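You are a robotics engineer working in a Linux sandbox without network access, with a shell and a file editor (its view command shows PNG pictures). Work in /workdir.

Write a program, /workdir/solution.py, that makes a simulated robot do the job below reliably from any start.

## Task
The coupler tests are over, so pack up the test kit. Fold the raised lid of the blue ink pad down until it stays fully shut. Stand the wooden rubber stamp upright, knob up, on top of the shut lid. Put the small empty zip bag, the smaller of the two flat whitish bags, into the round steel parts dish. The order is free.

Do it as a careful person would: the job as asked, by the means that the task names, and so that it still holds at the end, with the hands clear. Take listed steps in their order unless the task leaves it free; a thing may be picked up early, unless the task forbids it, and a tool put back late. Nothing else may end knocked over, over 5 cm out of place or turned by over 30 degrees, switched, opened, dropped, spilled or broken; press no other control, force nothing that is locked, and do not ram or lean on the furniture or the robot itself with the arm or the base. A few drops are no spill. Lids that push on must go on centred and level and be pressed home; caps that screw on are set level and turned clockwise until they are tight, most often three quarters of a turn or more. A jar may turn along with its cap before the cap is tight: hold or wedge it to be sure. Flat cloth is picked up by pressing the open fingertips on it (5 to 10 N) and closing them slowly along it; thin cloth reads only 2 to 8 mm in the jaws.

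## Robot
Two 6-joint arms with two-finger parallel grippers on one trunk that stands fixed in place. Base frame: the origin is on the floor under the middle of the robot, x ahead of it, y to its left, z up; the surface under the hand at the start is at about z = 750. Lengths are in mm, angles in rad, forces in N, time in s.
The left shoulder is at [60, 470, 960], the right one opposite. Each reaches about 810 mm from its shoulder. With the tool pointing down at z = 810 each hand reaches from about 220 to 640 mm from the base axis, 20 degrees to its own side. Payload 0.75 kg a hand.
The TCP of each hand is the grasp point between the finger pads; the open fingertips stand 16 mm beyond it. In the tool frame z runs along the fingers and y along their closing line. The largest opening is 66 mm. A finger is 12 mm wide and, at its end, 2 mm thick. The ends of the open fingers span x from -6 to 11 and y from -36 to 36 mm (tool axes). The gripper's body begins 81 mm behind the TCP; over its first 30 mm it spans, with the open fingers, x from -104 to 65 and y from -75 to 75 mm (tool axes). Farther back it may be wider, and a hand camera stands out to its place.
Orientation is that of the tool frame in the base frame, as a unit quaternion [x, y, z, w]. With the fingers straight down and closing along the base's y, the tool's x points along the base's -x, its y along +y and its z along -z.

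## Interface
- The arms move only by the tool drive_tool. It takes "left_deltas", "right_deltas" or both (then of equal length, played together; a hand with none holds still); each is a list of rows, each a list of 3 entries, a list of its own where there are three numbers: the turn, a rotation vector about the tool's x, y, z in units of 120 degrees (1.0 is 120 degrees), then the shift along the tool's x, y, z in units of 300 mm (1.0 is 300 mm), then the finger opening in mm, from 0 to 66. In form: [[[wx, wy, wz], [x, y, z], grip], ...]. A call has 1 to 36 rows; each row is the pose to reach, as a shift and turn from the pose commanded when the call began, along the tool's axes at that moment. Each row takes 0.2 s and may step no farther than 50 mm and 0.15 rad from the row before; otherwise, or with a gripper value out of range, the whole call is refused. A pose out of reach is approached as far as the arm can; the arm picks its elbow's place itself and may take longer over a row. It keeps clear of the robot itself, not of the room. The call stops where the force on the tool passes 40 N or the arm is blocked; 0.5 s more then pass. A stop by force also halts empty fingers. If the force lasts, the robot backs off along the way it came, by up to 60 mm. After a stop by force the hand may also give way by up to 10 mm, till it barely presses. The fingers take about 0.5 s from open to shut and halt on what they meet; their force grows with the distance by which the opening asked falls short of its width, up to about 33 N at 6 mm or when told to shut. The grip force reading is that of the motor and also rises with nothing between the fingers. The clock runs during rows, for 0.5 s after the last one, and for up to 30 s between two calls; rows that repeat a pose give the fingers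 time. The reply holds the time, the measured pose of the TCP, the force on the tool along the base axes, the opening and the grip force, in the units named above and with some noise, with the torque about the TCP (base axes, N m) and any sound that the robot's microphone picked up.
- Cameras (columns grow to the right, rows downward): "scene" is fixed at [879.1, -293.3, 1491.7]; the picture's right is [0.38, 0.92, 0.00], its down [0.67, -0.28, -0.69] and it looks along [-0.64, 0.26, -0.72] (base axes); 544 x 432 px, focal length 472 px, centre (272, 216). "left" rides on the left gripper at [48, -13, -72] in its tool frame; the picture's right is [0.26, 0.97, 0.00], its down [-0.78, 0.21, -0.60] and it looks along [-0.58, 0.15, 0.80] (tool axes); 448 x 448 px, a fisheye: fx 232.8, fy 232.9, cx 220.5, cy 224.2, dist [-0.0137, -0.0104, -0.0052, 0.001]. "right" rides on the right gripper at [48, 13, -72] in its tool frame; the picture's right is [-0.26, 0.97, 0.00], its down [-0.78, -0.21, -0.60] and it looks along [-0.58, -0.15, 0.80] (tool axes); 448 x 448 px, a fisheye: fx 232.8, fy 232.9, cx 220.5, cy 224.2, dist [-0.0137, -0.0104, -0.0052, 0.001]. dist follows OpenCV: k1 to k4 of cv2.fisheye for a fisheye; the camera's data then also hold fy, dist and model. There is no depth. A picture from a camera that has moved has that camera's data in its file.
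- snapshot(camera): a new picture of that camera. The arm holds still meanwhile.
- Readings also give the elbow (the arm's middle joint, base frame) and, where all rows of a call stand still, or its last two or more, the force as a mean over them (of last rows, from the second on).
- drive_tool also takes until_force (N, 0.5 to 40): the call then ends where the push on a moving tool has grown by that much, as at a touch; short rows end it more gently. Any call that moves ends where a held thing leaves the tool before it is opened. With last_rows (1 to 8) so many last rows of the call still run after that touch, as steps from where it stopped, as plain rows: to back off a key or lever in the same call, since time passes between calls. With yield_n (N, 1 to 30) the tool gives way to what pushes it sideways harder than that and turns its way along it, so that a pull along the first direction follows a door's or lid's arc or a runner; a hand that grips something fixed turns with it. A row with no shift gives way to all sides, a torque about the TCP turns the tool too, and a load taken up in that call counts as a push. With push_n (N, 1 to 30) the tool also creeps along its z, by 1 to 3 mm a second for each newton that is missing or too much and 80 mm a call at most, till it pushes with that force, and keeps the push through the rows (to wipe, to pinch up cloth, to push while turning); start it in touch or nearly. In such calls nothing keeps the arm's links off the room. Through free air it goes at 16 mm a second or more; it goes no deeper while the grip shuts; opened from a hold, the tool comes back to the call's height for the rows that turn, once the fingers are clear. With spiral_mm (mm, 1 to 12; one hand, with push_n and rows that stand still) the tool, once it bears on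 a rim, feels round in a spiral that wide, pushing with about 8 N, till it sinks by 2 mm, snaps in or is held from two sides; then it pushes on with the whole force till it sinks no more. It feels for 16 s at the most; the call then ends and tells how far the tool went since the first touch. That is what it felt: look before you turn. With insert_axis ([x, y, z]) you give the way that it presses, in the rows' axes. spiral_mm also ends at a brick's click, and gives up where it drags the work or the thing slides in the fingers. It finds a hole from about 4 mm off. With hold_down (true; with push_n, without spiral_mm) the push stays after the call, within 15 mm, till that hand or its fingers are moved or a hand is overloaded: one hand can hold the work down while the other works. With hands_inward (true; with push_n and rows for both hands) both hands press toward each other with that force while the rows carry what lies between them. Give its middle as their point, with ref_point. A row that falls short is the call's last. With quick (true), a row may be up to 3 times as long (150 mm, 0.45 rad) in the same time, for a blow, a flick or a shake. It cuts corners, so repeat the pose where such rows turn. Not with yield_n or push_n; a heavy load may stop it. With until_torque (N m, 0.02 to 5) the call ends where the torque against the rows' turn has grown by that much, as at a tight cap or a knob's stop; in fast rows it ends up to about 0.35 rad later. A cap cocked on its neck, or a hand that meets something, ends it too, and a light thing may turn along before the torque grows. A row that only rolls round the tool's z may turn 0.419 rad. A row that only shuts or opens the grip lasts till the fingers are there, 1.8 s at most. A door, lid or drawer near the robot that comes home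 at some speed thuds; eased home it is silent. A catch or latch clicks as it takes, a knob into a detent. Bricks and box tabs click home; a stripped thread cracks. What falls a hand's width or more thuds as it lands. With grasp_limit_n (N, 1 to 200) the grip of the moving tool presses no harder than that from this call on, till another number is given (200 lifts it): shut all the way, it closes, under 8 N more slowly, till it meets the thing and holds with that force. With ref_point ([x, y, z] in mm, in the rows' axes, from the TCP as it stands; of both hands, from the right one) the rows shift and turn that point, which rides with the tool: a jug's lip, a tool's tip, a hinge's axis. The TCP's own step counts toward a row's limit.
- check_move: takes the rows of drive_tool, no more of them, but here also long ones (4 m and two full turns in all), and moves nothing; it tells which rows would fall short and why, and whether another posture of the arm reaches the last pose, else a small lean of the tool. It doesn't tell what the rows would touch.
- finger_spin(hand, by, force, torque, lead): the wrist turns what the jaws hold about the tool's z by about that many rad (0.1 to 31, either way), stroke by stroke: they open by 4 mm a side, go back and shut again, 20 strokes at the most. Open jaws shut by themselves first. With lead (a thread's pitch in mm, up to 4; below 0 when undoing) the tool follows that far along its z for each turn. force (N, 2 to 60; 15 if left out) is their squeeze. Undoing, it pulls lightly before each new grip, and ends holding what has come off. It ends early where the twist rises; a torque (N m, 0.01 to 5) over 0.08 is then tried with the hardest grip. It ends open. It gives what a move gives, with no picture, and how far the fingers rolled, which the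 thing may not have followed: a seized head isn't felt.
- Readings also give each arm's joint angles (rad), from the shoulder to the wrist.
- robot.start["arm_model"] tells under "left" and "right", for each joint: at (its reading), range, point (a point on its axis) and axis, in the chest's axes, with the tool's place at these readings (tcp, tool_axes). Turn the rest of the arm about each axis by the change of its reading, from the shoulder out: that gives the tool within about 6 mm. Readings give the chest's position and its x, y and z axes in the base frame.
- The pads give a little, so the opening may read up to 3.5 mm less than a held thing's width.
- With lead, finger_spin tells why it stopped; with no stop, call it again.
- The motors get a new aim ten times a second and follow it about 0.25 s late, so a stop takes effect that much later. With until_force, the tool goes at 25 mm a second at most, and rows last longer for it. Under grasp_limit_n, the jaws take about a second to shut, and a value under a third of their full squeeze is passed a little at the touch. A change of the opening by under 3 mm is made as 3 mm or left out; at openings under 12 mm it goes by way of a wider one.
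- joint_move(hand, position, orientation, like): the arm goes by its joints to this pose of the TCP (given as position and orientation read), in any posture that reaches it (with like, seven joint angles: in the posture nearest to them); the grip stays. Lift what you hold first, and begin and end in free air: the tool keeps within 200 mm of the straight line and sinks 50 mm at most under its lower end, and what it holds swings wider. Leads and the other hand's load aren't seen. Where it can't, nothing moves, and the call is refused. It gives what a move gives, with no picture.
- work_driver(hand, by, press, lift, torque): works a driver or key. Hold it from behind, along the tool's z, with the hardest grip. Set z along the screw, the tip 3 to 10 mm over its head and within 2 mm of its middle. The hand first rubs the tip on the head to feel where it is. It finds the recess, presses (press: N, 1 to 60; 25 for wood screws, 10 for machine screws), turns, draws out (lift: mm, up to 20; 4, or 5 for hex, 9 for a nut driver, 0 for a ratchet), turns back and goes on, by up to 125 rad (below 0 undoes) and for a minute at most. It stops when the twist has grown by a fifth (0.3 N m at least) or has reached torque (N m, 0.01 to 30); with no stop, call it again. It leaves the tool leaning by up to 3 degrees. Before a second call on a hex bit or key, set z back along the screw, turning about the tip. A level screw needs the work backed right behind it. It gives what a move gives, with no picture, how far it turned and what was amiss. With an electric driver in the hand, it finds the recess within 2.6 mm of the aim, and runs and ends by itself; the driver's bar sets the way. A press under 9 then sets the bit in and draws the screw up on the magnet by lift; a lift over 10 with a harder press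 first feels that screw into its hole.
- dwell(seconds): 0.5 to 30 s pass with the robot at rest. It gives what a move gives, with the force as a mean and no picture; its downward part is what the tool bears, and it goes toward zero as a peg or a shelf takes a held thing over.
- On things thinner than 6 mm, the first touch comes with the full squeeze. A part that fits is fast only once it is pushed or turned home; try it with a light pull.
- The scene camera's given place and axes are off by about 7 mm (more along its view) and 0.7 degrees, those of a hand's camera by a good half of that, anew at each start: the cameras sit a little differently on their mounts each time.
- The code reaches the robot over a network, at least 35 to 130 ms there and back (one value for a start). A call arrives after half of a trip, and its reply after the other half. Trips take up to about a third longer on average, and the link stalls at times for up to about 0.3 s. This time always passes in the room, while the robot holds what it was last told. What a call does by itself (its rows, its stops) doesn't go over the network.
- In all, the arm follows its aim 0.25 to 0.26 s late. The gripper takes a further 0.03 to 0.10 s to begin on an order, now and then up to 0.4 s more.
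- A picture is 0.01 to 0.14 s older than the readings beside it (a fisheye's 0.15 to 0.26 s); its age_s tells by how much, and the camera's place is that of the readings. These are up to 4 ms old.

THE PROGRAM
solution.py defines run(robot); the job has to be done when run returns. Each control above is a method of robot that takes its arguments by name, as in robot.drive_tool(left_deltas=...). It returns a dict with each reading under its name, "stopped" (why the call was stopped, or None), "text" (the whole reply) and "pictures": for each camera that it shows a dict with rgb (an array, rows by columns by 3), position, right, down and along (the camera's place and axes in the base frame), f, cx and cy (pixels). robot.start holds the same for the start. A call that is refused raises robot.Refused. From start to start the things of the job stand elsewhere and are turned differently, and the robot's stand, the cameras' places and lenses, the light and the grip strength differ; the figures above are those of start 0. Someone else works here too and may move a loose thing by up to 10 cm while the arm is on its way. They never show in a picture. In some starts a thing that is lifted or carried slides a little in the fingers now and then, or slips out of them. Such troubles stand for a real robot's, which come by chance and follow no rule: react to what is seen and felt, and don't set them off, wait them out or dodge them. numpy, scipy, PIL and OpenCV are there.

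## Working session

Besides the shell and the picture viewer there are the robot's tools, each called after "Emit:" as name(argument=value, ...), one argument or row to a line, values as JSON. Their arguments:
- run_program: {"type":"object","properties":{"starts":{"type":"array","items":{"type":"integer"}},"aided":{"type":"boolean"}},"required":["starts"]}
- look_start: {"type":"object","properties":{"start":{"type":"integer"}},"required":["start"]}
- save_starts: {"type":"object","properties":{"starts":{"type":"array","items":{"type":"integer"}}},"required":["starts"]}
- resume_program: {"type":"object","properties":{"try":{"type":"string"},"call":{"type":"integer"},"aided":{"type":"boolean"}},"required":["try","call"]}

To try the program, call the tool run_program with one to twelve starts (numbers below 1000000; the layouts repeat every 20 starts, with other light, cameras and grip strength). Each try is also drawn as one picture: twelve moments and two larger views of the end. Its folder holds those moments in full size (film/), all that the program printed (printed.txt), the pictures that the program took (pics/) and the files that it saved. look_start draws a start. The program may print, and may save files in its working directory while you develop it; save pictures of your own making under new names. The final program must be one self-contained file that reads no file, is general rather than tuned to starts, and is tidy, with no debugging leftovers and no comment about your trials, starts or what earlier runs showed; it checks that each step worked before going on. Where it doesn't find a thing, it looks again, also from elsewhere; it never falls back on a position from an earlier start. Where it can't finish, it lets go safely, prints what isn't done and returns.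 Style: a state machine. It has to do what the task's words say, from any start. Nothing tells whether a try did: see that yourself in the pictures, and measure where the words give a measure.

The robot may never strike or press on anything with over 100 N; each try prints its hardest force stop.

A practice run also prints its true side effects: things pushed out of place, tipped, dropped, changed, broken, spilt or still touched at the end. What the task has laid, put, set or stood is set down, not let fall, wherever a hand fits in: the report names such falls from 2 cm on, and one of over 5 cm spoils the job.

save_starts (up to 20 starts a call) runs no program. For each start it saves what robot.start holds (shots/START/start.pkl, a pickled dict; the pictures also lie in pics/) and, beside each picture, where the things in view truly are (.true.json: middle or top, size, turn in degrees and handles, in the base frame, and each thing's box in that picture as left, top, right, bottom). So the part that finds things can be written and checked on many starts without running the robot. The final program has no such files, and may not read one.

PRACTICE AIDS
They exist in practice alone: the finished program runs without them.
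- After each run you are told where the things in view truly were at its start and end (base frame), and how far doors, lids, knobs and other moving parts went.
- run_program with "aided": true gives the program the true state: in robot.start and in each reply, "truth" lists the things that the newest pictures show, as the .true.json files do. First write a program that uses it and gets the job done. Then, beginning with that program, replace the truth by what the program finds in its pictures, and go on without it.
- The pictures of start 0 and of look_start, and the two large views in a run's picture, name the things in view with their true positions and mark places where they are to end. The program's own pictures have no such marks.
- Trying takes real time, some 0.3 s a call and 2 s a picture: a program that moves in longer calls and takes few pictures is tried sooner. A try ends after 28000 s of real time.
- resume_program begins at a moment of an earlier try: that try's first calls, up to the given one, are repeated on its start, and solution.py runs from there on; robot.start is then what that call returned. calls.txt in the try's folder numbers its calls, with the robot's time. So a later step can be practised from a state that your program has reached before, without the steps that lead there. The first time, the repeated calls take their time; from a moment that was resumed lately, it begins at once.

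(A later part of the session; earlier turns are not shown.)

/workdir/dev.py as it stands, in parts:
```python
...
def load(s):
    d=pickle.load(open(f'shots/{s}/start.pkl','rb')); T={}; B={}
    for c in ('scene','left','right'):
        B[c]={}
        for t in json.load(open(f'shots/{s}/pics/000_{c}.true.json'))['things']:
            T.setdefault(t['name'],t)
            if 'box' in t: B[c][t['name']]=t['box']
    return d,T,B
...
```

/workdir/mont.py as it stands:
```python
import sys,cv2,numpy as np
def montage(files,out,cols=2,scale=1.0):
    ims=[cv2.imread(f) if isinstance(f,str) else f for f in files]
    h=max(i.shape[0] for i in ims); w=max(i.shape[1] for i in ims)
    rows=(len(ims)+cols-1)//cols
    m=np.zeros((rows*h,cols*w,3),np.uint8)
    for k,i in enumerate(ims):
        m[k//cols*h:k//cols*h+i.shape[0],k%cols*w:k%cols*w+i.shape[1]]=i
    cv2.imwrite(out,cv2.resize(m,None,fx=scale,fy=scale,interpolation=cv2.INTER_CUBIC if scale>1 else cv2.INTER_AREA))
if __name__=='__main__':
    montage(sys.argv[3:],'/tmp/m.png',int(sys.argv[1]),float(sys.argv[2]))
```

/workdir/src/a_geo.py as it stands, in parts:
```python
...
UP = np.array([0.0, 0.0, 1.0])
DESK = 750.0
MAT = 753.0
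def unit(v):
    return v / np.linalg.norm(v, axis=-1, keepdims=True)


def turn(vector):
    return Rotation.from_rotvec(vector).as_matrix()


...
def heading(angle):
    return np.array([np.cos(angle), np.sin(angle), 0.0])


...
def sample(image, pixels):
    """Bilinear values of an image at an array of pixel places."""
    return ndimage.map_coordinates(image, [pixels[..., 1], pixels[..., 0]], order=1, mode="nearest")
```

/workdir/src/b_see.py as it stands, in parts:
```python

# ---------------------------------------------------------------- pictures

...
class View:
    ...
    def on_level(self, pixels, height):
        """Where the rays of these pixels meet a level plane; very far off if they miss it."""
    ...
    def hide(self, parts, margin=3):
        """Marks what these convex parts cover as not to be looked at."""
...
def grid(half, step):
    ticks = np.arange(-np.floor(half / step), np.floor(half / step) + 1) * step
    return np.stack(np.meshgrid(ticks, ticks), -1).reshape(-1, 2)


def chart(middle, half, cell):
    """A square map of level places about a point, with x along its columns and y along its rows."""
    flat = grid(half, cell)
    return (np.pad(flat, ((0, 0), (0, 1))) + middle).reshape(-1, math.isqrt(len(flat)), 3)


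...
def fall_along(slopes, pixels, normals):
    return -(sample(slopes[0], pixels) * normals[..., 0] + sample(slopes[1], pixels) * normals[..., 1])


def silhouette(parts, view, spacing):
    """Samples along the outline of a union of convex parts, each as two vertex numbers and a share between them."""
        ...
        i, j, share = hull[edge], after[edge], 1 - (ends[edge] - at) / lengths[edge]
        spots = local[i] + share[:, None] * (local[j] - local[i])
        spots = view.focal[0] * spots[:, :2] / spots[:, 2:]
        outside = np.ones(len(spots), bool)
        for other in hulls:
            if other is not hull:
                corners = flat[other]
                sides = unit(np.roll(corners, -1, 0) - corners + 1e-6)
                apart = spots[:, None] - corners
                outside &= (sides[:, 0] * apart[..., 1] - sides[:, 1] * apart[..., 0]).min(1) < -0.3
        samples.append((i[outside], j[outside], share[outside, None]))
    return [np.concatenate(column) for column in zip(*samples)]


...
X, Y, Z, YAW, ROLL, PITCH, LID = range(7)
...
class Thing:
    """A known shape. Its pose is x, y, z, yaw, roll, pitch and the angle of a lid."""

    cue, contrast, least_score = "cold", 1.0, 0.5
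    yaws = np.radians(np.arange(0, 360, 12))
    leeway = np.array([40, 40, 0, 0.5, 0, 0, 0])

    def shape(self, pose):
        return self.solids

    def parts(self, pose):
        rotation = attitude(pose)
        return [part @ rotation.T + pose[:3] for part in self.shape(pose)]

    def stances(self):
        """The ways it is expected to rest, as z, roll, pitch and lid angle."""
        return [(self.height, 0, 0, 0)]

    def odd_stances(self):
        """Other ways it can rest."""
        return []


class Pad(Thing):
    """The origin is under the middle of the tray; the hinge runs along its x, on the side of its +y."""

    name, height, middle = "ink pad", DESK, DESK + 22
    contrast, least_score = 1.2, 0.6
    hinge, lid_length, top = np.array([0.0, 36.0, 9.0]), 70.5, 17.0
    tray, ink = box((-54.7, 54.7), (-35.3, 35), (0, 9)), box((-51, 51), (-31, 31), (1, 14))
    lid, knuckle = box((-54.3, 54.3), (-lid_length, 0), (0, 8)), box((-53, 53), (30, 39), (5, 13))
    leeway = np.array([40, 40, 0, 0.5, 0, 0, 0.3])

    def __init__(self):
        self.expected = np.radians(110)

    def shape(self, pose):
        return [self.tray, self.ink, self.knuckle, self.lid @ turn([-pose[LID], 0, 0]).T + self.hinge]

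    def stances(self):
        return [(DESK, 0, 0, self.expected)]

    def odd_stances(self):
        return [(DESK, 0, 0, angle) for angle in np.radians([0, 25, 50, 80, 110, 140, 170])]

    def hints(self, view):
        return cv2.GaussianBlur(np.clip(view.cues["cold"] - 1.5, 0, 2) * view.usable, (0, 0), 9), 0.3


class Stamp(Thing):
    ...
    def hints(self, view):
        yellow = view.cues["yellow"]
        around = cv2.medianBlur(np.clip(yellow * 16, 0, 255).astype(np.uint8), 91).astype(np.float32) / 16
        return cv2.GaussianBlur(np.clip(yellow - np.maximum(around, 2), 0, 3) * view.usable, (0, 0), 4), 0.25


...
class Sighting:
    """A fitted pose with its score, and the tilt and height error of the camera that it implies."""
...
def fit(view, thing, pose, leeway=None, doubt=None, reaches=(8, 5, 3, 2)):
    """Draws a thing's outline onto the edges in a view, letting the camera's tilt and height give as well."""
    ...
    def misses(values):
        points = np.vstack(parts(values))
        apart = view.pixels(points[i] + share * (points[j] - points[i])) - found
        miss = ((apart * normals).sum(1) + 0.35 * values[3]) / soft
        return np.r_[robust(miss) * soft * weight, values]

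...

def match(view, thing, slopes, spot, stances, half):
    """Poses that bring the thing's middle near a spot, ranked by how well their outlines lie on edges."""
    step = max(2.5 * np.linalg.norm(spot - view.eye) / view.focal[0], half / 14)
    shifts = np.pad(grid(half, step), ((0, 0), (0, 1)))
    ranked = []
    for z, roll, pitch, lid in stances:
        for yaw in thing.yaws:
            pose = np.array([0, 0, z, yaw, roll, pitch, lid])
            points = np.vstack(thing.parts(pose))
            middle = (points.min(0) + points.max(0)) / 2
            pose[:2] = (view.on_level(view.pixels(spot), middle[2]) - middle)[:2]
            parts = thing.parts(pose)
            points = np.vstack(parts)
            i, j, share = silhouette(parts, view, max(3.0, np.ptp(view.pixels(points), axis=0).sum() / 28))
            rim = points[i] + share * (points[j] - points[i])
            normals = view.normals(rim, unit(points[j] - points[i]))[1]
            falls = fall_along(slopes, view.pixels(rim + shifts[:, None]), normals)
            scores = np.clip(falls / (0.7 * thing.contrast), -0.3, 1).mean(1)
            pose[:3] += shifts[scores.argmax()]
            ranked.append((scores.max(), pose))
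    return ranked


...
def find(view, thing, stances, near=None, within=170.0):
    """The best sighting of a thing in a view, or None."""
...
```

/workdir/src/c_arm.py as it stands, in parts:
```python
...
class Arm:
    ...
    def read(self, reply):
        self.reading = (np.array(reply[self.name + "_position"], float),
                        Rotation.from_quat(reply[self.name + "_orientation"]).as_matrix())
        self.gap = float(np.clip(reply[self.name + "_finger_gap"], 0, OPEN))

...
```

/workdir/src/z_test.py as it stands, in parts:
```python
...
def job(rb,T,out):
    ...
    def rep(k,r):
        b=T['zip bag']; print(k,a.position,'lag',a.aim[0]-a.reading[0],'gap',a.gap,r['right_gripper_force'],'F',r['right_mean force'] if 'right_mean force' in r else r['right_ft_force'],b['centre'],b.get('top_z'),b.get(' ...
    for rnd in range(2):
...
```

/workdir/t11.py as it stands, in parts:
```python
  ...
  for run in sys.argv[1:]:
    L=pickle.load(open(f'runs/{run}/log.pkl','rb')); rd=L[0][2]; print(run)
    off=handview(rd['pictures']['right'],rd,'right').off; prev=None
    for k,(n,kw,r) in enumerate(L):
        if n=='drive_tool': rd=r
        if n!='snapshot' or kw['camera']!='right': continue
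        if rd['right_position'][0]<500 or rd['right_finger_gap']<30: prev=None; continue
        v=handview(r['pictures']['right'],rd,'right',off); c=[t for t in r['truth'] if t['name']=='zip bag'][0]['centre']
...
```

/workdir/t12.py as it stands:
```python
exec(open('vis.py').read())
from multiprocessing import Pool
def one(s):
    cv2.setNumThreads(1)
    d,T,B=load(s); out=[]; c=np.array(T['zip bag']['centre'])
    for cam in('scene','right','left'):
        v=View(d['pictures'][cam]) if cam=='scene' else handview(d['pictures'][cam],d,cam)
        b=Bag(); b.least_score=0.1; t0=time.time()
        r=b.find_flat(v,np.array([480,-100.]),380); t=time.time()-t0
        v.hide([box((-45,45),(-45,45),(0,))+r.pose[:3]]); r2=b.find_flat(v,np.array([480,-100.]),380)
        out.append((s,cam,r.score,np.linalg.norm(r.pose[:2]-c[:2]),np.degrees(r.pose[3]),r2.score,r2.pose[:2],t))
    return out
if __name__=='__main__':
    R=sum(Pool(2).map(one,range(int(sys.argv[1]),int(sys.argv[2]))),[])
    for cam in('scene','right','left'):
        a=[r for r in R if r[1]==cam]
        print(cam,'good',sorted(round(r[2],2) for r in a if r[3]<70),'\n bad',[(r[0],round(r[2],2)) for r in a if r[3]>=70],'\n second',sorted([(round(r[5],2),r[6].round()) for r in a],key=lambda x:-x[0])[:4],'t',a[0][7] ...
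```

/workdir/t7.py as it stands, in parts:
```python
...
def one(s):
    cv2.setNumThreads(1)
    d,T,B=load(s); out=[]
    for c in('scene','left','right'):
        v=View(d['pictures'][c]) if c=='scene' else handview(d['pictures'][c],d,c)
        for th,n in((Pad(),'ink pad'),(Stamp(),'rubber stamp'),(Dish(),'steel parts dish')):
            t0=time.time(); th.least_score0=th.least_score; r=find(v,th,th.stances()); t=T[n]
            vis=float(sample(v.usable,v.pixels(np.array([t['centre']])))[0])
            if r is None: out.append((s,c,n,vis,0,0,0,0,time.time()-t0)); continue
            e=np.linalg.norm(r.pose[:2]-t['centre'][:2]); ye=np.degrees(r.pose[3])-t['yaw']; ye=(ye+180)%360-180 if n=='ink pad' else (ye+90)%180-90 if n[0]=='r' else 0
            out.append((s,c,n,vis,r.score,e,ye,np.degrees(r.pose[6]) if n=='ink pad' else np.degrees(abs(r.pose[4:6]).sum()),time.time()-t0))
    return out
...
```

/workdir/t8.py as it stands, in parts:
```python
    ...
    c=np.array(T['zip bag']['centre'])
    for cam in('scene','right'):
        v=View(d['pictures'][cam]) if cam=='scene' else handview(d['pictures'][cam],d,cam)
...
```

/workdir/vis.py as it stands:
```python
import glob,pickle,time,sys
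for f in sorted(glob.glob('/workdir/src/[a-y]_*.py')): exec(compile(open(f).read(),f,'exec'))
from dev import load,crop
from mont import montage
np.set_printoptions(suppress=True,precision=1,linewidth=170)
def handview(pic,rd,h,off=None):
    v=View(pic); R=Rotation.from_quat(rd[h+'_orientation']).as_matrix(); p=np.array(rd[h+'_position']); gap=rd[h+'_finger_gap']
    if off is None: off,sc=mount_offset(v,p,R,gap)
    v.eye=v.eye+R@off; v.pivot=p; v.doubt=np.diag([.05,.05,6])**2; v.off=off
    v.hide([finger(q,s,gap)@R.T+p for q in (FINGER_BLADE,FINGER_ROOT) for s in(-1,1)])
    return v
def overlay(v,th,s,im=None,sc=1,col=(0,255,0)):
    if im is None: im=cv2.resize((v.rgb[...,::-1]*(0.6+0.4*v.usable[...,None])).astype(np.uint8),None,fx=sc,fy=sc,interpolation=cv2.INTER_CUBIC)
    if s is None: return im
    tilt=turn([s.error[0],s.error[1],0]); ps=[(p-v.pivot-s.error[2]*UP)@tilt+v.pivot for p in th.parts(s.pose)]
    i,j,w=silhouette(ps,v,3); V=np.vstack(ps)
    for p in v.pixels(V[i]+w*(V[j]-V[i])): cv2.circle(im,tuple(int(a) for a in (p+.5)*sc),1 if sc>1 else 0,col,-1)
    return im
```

View /tmp/m.png

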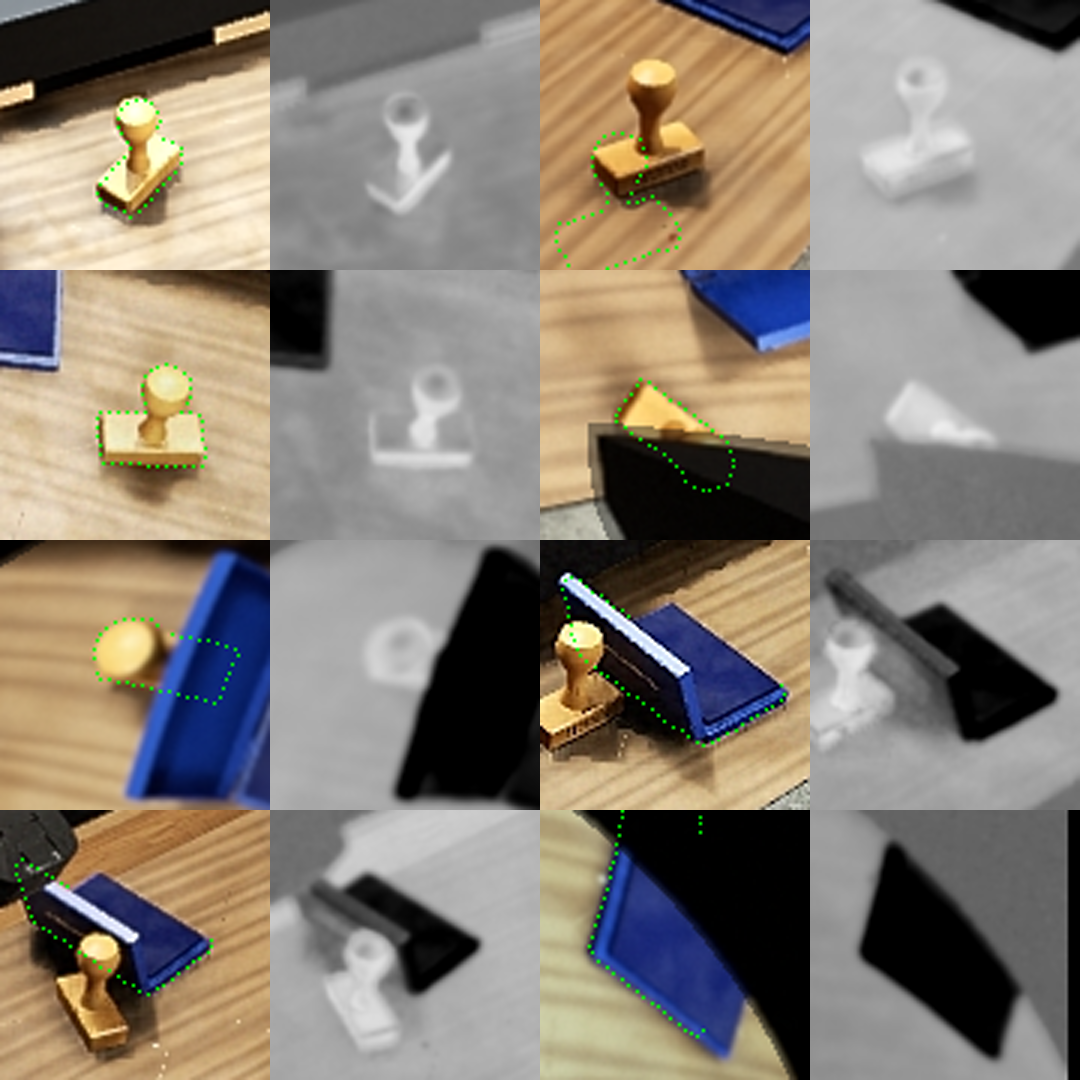

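```bash
cd /workdir && python3 - <<'EOF'
s=open('src/b_see.py').read()
i=s.index('def match(view')
s=s[:i]+'''def match(view, thing, slopes, pose, half):
    """Shifts a pose over the desk to where its outline lies best on edges; with a measure of how well."""
    parts = thing.parts(pose)
    points = np.vstack(parts)
    step = max(2.5 * np.linalg.norm(points.mean(0) - view.eye) / view.focal[0], half / 14)
    shifts = np.pad(grid(half, step), ((0, 0), (0, 1)))
    i, j, share = silhouette(parts, view, max(3.0, np.ptp(view.pixels(points), axis=0).sum() / 28))
    rim = points[i] + share * (points[j] - points[i])
    normals = view.normals(rim, unit(points[j] - points[i]))[1]
    falls = fall_along(slopes, view.pixels(rim + shifts[:, None]), normals)
    scores = np.clip(falls / (0.7 * thing.contrast), -0.3, 1).mean(1)
    return scores.max(), pose + np.pad(shifts[scores.argmax()], (0, 4))


def best_fit(view, thing, guesses, half, count):
    """The best sighting that comes of the most promising of some guessed poses, or None."""
    slopes = view.slopes(thing.cue, 1.8)
    ranked = sorted((match(view, thing, slopes, pose, half) for pose in guesses), key=lambda entry: -entry[0])
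    return best_of([fit(view, thing, pose) for _, pose in ranked[:count]], thing.least_score)


def best_of(sightings, least=0.0):
    return max((s for s in sightings if s and s.score > least), key=lambda s: s.score, default=None)


def peaks(image, least, apart):
    """Columns and rows of the local maxima of an image, the highest first."""
    rows, columns = np.nonzero((image == cv2.dilate(image, np.ones((apart, apart), np.uint8))) & (image > least))
    return np.c_[columns, rows][np.argsort(-image[rows, columns])]


def on_desk(spot):
    return 170 < spot[0] < 800 and abs(spot[1]) < 720


def apart(a, b):
    return float(np.hypot(a[0] - b[0], a[1] - b[1]))


class Bag:
    """Clear film with a white rim and a white band; a red stripe runs along the edge on the side of its +x."""

    name, least_score, sure_score, cell = "zip bag", 0.42, 0.62, 1.5
    half_length, half_width, band, stripe = 22.5, 26.0, 2.3, 19.0

    def __init__(self):
        self.pose, self.creased = None, False

    def pattern(self, yaw):
        """How the flat bag looks from above in the white and in the red cue, and the window to compare in."""
        x, y, _ = np.moveaxis(chart(np.zeros(3), 45, self.cell / 3) @ turn(yaw * UP), -1, 0)
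        outside = np.maximum(np.abs(x) - self.half_length, np.abs(y) - self.half_width)
        red = (np.abs(x - self.stripe) < 1.1) & (outside < 0)
        white = (outside < 0) * (1.0 + 0.8 * (outside > -1.2) + 0.9 * (np.abs(x - self.band) < 2) - 2.5 * red)
        images = [image.astype(np.float32) for image in (white, red)]
        window = (outside[::3, ::3] < 7).astype(np.float32)
        return [(cv2.GaussianBlur(i, (0, 0), 3.5) - cv2.GaussianBlur(i, (0, 0), 15))[::3, ::3] * window
                for i in images], window

    def rim_share(self, view, pose):
        """How much of the worst of the three white sides shows lighter inside than outside."""
        shares = []
        for angle, distance in ((np.pi, self.half_length), (np.pi / 2, self.half_width), (-np.pi / 2, self.half_width)):
            out = heading(pose[YAW] + angle)
            line = pose[:3] + np.linspace(-15, 15, 11)[:, None] * np.cross(UP, out)
            pixels = view.pixels(line + (distance + np.arange(-4.0, 7.5))[:, None, None] * out)
            values, seen = sample(view.cues["white"], pixels), sample(view.usable, pixels).min(0) > 0.99
            lighter = values[:7].max(0) - values[8:].max(0) > 0.012
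            shares.append((np.sum(lighter & seen) + 0.5 * np.sum(~seen)) / len(seen))
        return min(shares)

    def find_flat(self, view, near, within):
        places = chart(np.r_[near[:2], MAT], within + 40, self.cell)
        plans = [view.plan(cue, places, 0.8, 5.0)[0] for cue in ("white", "red")]
        yaws, layers = np.radians(np.arange(0, 360, 6)), []
        for yaw in yaws:
            patterns, window = self.pattern(yaw)
            layers.append(sum(share * cv2.filter2D(plan, -1, pattern / np.linalg.norm(pattern))
                              / np.sqrt(np.abs(cv2.filter2D(plan ** 2 + floor ** 2, -1, window)))
                              for plan, pattern, floor, share in zip(plans, patterns, (0.008, 0.05), (0.6, 0.4))))
        scores, turns, sightings = np.max(layers, 0), np.argmax(layers, 0), []
        for column, row in peaks(scores, self.least_score, 9)[:20]:
            pose = np.r_[places[row, column], yaws[turns[row, column]], 0, 0, 0]
            if on_desk(pose):
                sightings.append(Sighting(pose, scores[row, column] * min(1.0, 0.5 + 0.65 * self.rim_share(view, pose))))
        return best_of(sightings, self.least_score)

    def find_stripe(self, view, near, within):
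        """A creased bag, by its thin red line and the white lines beside it; near gives the height too."""
        places = chart(near[:3] + 5 * UP, within + 30, 1.0)
        pixels = view.pixels(places)
        seen = cv2.erode((sample(view.usable, pixels) > 0.99).astype(np.uint8), np.ones((5, 5), np.uint8))
        disk = cv2.getStructuringElement(cv2.MORPH_ELLIPSE, (9, 9))
        red, white = (cv2.morphologyEx(sample(view.cues[cue], pixels), cv2.MORPH_TOPHAT, disk) * seen
                      for cue in ("red", "white"))
        line = (red > 1.0) & (sample(view.cues["red"], pixels) > 1.0)
        count, labels = cv2.connectedComponents(cv2.dilate(line.astype(np.uint8), disk))
        sightings = []
        for label in range(1, count):
            piece = line & (labels == label)
            middle, length = places[piece].mean(0), np.linalg.norm(np.ptp(places[piece], axis=0))
            if 10 < length < 70 and apart(middle, near) < within:
                film = np.clip(white - 0.05, 0, 0.15) * (np.linalg.norm(places - middle, axis=-1) < 42) + 1e-6
                toward = np.average(places - middle, (0, 1), np.dstack([film] * 3))
                middle += toward * min(1.3, 16 / (np.linalg.norm(toward) + 1e-6))
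                score = self.sure_score * min(1.0, 0.6 + red[piece].sum() / 400)
                sightings.append(Sighting(np.r_[middle[:2], near[2], 0, 0, 0, 0], score))
        return best_of(sightings, self.least_score)

    def search(self, view, thorough=False):
        return self.find_flat(view, np.array([480.0, -150.0]), 380)

    def refind(self, view):
        flat = self.find_flat(view, self.pose, 130)
        return best_of([flat, self.find_stripe(view, self.pose, 130)]) if self.creased else flat
'''
s=s.replace('''    leeway = np.array([40, 40, 0, 0.5, 0, 0, 0])

    def shape(self, pose):
        return self.solids
''','''    leeway = np.array([40, 40, 0, 0.5, 0, 0, 0])

    def __init__(self):
        self.pose = None

    @property
    def sure_score(self):
        return self.least_score + 0.2

    def shape(self, pose):
        return self.solids
''')
s=s.replace('''        """Other ways it can rest."""
        return []
''','''        """Other ways it can rest."""
        return []

    def search(self, view, thorough=False, near=None):
        """The best sighting in a view, or None."""
        spots = view.on_level(peaks(*self.hints(view), 25).astype(float), self.middle)
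        spots = [spot for spot in spots if on_desk(spot) and (near is None or apart(spot, near) < 190)]
        guesses = []
        for z, roll, pitch, lid in self.stances() + self.odd_stances() * thorough:
            for yaw in self.yaws:
                pose = np.array([0, 0, z, yaw, roll, pitch, lid])
                points = np.vstack(self.parts(pose))
                middle = (points.min(0) + points.max(0)) / 2
                guesses += [pose + np.pad((view.on_level(view.pixels(spot), middle[2]) - middle)[:2], (0, 5))
                            for spot in spots[:12]]
        return best_fit(view, self, guesses, 42.0, 6)

    def variants(self):
        return [self.pose]

    def refind(self, view):
        """A sighting at its last place or, failing that, near it; or None."""
        here = best_of([fit(view, self, self.pose), best_fit(view, self, self.variants(), 14.0, 2)], self.least_score)
        if here and here.score > self.sure_score:
            return here
        return best_of([here, self.search(view, near=self.pose)])
''')
s=s.replace('''    def __init__(self):
        self.expected = np.radians(110)

''','')
s=s.replace('''        return [(DESK, 0, 0, self.expected)]
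''','''        return [(DESK, 0, 0, np.radians(110) if self.pose is None else self.pose[LID])]

    def variants(self):
        return [self.pose + np.eye(7)[LID] * change for change in np.radians([0, -5, 5, -10, 10])]
''')
s=s.replace('''    def odd_stances(self):
        on_side =''','''    def stances(self):
        return [(self.height, 0, 0, 0)] if self.pose is None else [(self.pose[Z], *self.pose[ROLL:])]

    def odd_stances(self):
        on_side =''')
s=s.replace("        apart = view.pixels(points[i] + share * (points[j] - points[i])) - found\n        miss = ((apart * normals)","        gaps = view.pixels(points[i] + share * (points[j] - points[i])) - found\n        miss = ((gaps * normals)")
s=s.replace("apart = spots[:, None] - corners\n                outside &= (sides[:, 0] * apart[..., 1] - sides[:, 1] * apart[..., 0])","gaps = spots[:, None] - corners\n                outside &= (sides[:, 0] * gaps[..., 1] - sides[:, 1] * gaps[..., 0])")
s=s.replace("def peaks(image, least, apart):","def peaks(image, least, window):").replace("np.ones((apart, apart), np.uint8)","np.ones((window, window), np.uint8)")
open('src/b_see.py','w').write(s)
s=open('t7.py').read()
s=s.replace("r=find(v,th,th.stances())","r=th.search(v)")
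open('t7.py','w').write(s)
s=open('t12.py').read()
s=s.replace("b.least_score=0.1","b.least_score=0.2").replace("for cam in('scene','right','left'):","for cam in('scene','right'):").replace("        v.hide(","        if r is None: continue\n        v.hide(").replace("        out.append","        r2=r2 or Sighting(np.zeros(7),0)\n        out.append")
open('t12.py','w').write(s)
EOF
cat > t14.py <<'EOF'
exec(open('vis.py').read())
ims=[]
for run in sys.argv[1:]:
    L=pickle.load(open(f'runs/{run}/log.pkl','rb')); rd=L[0][2]; print(run)
    off=handview(rd['pictures']['right'],rd,'right').off
    for k,(n,kw,r) in enumerate(L):
        if n=='drive_tool': rd=r
        if n!='snapshot' or kw['camera']!='right' or rd['right_finger_gap']<30: continue
        v=handview(r['pictures']['right'],rd,'right',off); t=[t for t in r['truth'] if t['name']=='zip bag']
        if not t: continue
        t=t[0]; c=np.array(t['centre']); b=Bag(); b.least_score=0.2; near=np.r_[c[:2],764 if c[2]>763 else 753]
        f=b.find_flat(v,near,130); g=b.find_stripe(v,near,130)
        print(k,np.array(rd['right_position']),t['lies_open'],'flat',f and (round(f.score,2),f.pose[:2]-c[:2]),'stripe',g and (round(g.score,2),g.pose[:2]-c[:2]))
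        if t['lies_open']<1:
            P=chart(near+5*UP,70,.7); px=v.pixels(P).astype(np.float32)
            im=cv2.remap(v.rgb,px[...,0],px[...,1],cv2.INTER_CUBIC).clip(0,255).astype(np.uint8)[...,::-1].copy()
            if g: cv2.circle(im,tuple(((g.pose[:2]-P[0,0,:2])/.7).astype(int).tolist()),3,(0,255,0),-1)
            cv2.putText(im,f'{run[-2:]} {k}',(2,12),0,0.4,(0,255,0)); ims.append(im)
montage(ims,'/tmp/m.png',7,1)
EOF
export OMP_NUM_THREADS=1; python3 t14.py 009_start2 009_start13 009_start26; time python3 t12.py 0 30
```

```text
009_start2
2 [ 567.7 -128.9  889.9] 1.0 flat (np.float32(0.74), array([6. , 4.5])) stripe (0.62, array([12.3,  0.8]))
4 [ 595.6 -110.9  817.7] 1.0 flat (np.float32(0.73), array([1.5, 6. ])) stripe (0.62, array([ 8.8, -0.1]))
9 [ 614.5 -101.7  782.4] 1.0 flat (np.float32(0.63), array([0. , 4.5])) stripe (0.62, array([ 3.8, -0.9]))
19 [619.6 -98.6 774.2] 1.0 flat (np.float64(0.52), array([-1.5,  6. ])) stripe (0.62, array([-0.4, -1.9]))
30 [ 419.8 -328.2  811.2] 1.0 flat (np.float64(0.25), array([ 169.5, -165. ])) stripe None
32 [ 417.5 -328.8  909.1] 1.0 flat (np.float64(0.32), array([ 148.5, -166.5])) stripe None
35 [ 559.4 -119.6  889.1] 1.0 flat (np.float32(0.76), array([6. , 4.5])) stripe (0.62, array([14.3, -1.6]))
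37 [ 586.2 -101.6  816.3] 1.0 flat (np.float32(0.74), array([1.5, 6. ])) stripe (0.62, array([12. , -0.3]))
39 [603.9 -87.4 782.9] 1.0 flat (np.float64(0.5), array([1.5, 4.5])) stripe (0.62, array([10. ,  6.6]))
51 [606.3 -86.3 774.4] 1.0 flat (np.float64(0.27), array([-73.5, 126. ])) stripe (0.62, array([5.6, 8.3]))
68 [ 321.1 -214.1  788.6] 0.98 flat (np.float64(0.37), array([42. , 25.5])) stripe (np.float32(0.44), array([ 4.4, 22.8]))
70 [ 318.3 -216.7  836.6] 0.98 flat (np.float64(0.33), array([34.5, 16.5])) stripe (np.float32(0.44), array([ 8.2, 33.9]))
72 [ 319.7 -215.7  906.5] 0.98 flat (np.float32(0.34), array([34.5,  9. ])) stripe (np.float32(0.42), array([ 4.4, 24.3]))
009_start13
2 [ 603.7 -182.2  886.2] 1.0 flat (np.float32(0.77), array([ -7.5, -10.5])) stripe (0.62, array([ -8.4, -14.2]))
4 [ 640.4 -162.9  817.6] 1.0 flat (np.float32(0.77), array([-4.5, -7.5])) stripe (0.62, array([-5.7, -6.5]))
6 [ 663.3 -150.6  785.9] 1.0 flat (np.float32(0.64), array([-3., -6.])) stripe (0.62, array([-7.1, -7. ]))
15 [ 665.8 -150.1  768. ] 1.0 flat (np.float64(0.34), array([30.,  6.])) stripe (0.62, array([-11.3,  -1.7]))
26 [ 430.4 -101.4  804.3] 0.63 flat (np.float64(0.42), array([70.5, 79.5])) stripe (0.62, array([-0.6, -8. ]))
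28 [ 428.8 -101.8  900.5] 0.64 flat (np.float64(0.4), array([  70.5, -108. ])) stripe (0.62, array([-4.2, -7.5]))
31 [ 436.4 -106.5  890.8] 0.64 flat (np.float64(0.38), array([70.5, 63. ])) stripe (0.62, array([-4.5, -6.3]))
33 [ 437.5 -106.3  823.2] 0.64 flat (np.float64(0.38), array([70.5, 63. ])) stripe (0.62, array([-3.5, -4.5]))
38 [ 431.8 -105.9  779.8] 0.62 flat (np.float64(0.47), array([75. , 70.5])) stripe (0.62, array([ 1. , -6.6]))
48 [ 437.4 -107.2  765.3] 0.62 flat (np.float32(0.49), array([76.5, 48. ])) stripe (0.62, array([ 2.1, -7.5]))
67 [ 367.4 -242.7  787.7] 0.56 flat (np.float64(0.3), array([ 105., -150.])) stripe (0.62, array([ 8.9, -6.5]))
69 [ 364.7 -244.   832.7] 0.56 flat (np.float64(0.43), array([ -10.5, -139.5])) stripe (0.62, array([  6.1, -11.6]))
71 [ 364.9 -243.6  904. ] 0.56 flat (np.float32(0.45), array([ -13.5, -156. ])) stripe (0.62, array([  8.2, -11.1]))
009_start26
2 [ 582.8 -171.4  899.2] 1.0 flat (np.float32(0.82), array([-7.5, -3. ])) stripe (0.62, array([  9.1, -12. ]))
4 [ 605.3 -158.1  821.4] 1.0 flat (np.float32(0.84), array([-3. , -4.5])) stripe (0.62, array([13.1, -9.6]))
9 [ 617.4 -148.5  785.7] 1.0 flat (np.float64(0.71), array([-1.5, -4.5])) stripe (0.62, array([ 7.3, -9.9]))
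18 [ 618.7 -148.5  770.7] 1.0 flat (np.float64(0.54), array([-1.5, -4.5])) stripe (0.62, array([ -1. , -36.8]))
29 [ 420.5 -326.3  814.4] 0.94 flat (np.float64(0.29), array([ 169.5, -108. ])) stripe None
31 [ 417.5 -329.7  909.7] 0.94 flat (np.float32(0.44), array([ 142.5, -169.5])) stripe None
34 [ 585.7 -179.1  898.1] 0.94 flat (np.float32(0.79), array([-7.5, -3. ])) stripe (0.62, array([  4.1, -14.5]))
36 [ 600.7 -170.3  818.9] 0.94 flat (np.float64(0.73), array([-3. , -4.5])) stripe (0.62, array([  8.4, -15.3]))
41 [ 609.  -162.3  777.6] 0.98 flat (np.float64(0.54), array([-1.5, -4.5])) stripe (0.62, array([ 2.9, -8. ]))
53 [ 611.6 -161.   770.4] 0.98 flat (np.float64(0.36), array([-1.5, -4.5])) stripe (0.62, array([-0.2, -5.9]))
70 [ 287.9 -343.3  787.8] 0.76 flat (np.float64(0.45), array([ 4.5, -6. ])) stripe (0.62, array([ 0.1, -1.8]))
72 [ 286.4 -345.6  839.5] 0.76 flat (np.float64(0.41), array([-1.5, -1.5])) stripe (0.62, array([ 2.5, -1. ]))
74 [ 288.  -344.6  908.6] 0.76 flat (np.float64(0.47), array([33. , -7.5])) stripe (0.62, array([-1.3,  0.6]))
scene good [np.float32(0.47), np.float32(0.54), np.float32(0.58), np.float32(0.6), np.float32(0.61), np.float32(0.68), np.float32(0.68), np.float32(0.7), np.float32(0.7), np.float32(0.71), np.float32(0.75), np.float32(0.76), np.float32(0.76), np.float32(0.76), np.float32(0.78), np.float32(0.79), np.float32(0.79), np.float32(0.8), np.float32(0.81), np.float32(0.81), np.float32(0.81), np.float32(0.81), np.float32(0.82), np.float32(0.82), np.float32(0.82), np.float32(0.83), np.float32(0.83), np.float32(0.84), np.float32(0.84), np.float32(0.85)] 
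 bad [] 
 second [(np.float32(0.59), array([670., 300.])), (np.float32(0.53), array([ 230., -198.])), (np.float64(0.5), array([ 192., -476.])), (np.float64(0.49), array([458., 239.]))] t 2.3451802730560303
right good [np.float32(0.4), np.float32(0.46), np.float32(0.46), np.float32(0.54), np.float32(0.55), np.float32(0.55), np.float32(0.58), np.float32(0.58), np.float32(0.6), np.float32(0.6), np.float32(0.6), np.float32(0.6), np.float32(0.61), np.float32(0.61), np.float32(0.62), np.float32(0.62), np.float32(0.63), np.float32(0.65), np.float32(0.69), np.float32(0.69), np.float32(0.69), np.float32(0.71), np.float32(0.72)] 
 bad [(1, np.float64(0.37)), (9, np.float64(0.4)), (17, np.float64(0.33)), (21, np.float32(0.42)), (23, np.float32(0.49)), (26, np.float64(0.34)), (29, np.float32(0.43))] 
 second [(np.float64(0.46), array([ 444., -254.])), (np.float64(0.45), array([ 448., -520.])), (np.float64(0.44), array([ 249., -146.])), (np.float32(0.44), array([ 465., -490.]))] t 2.2449657917022705
real	2m31.711s
user	4m24.675s
sys	0m14.702s
```

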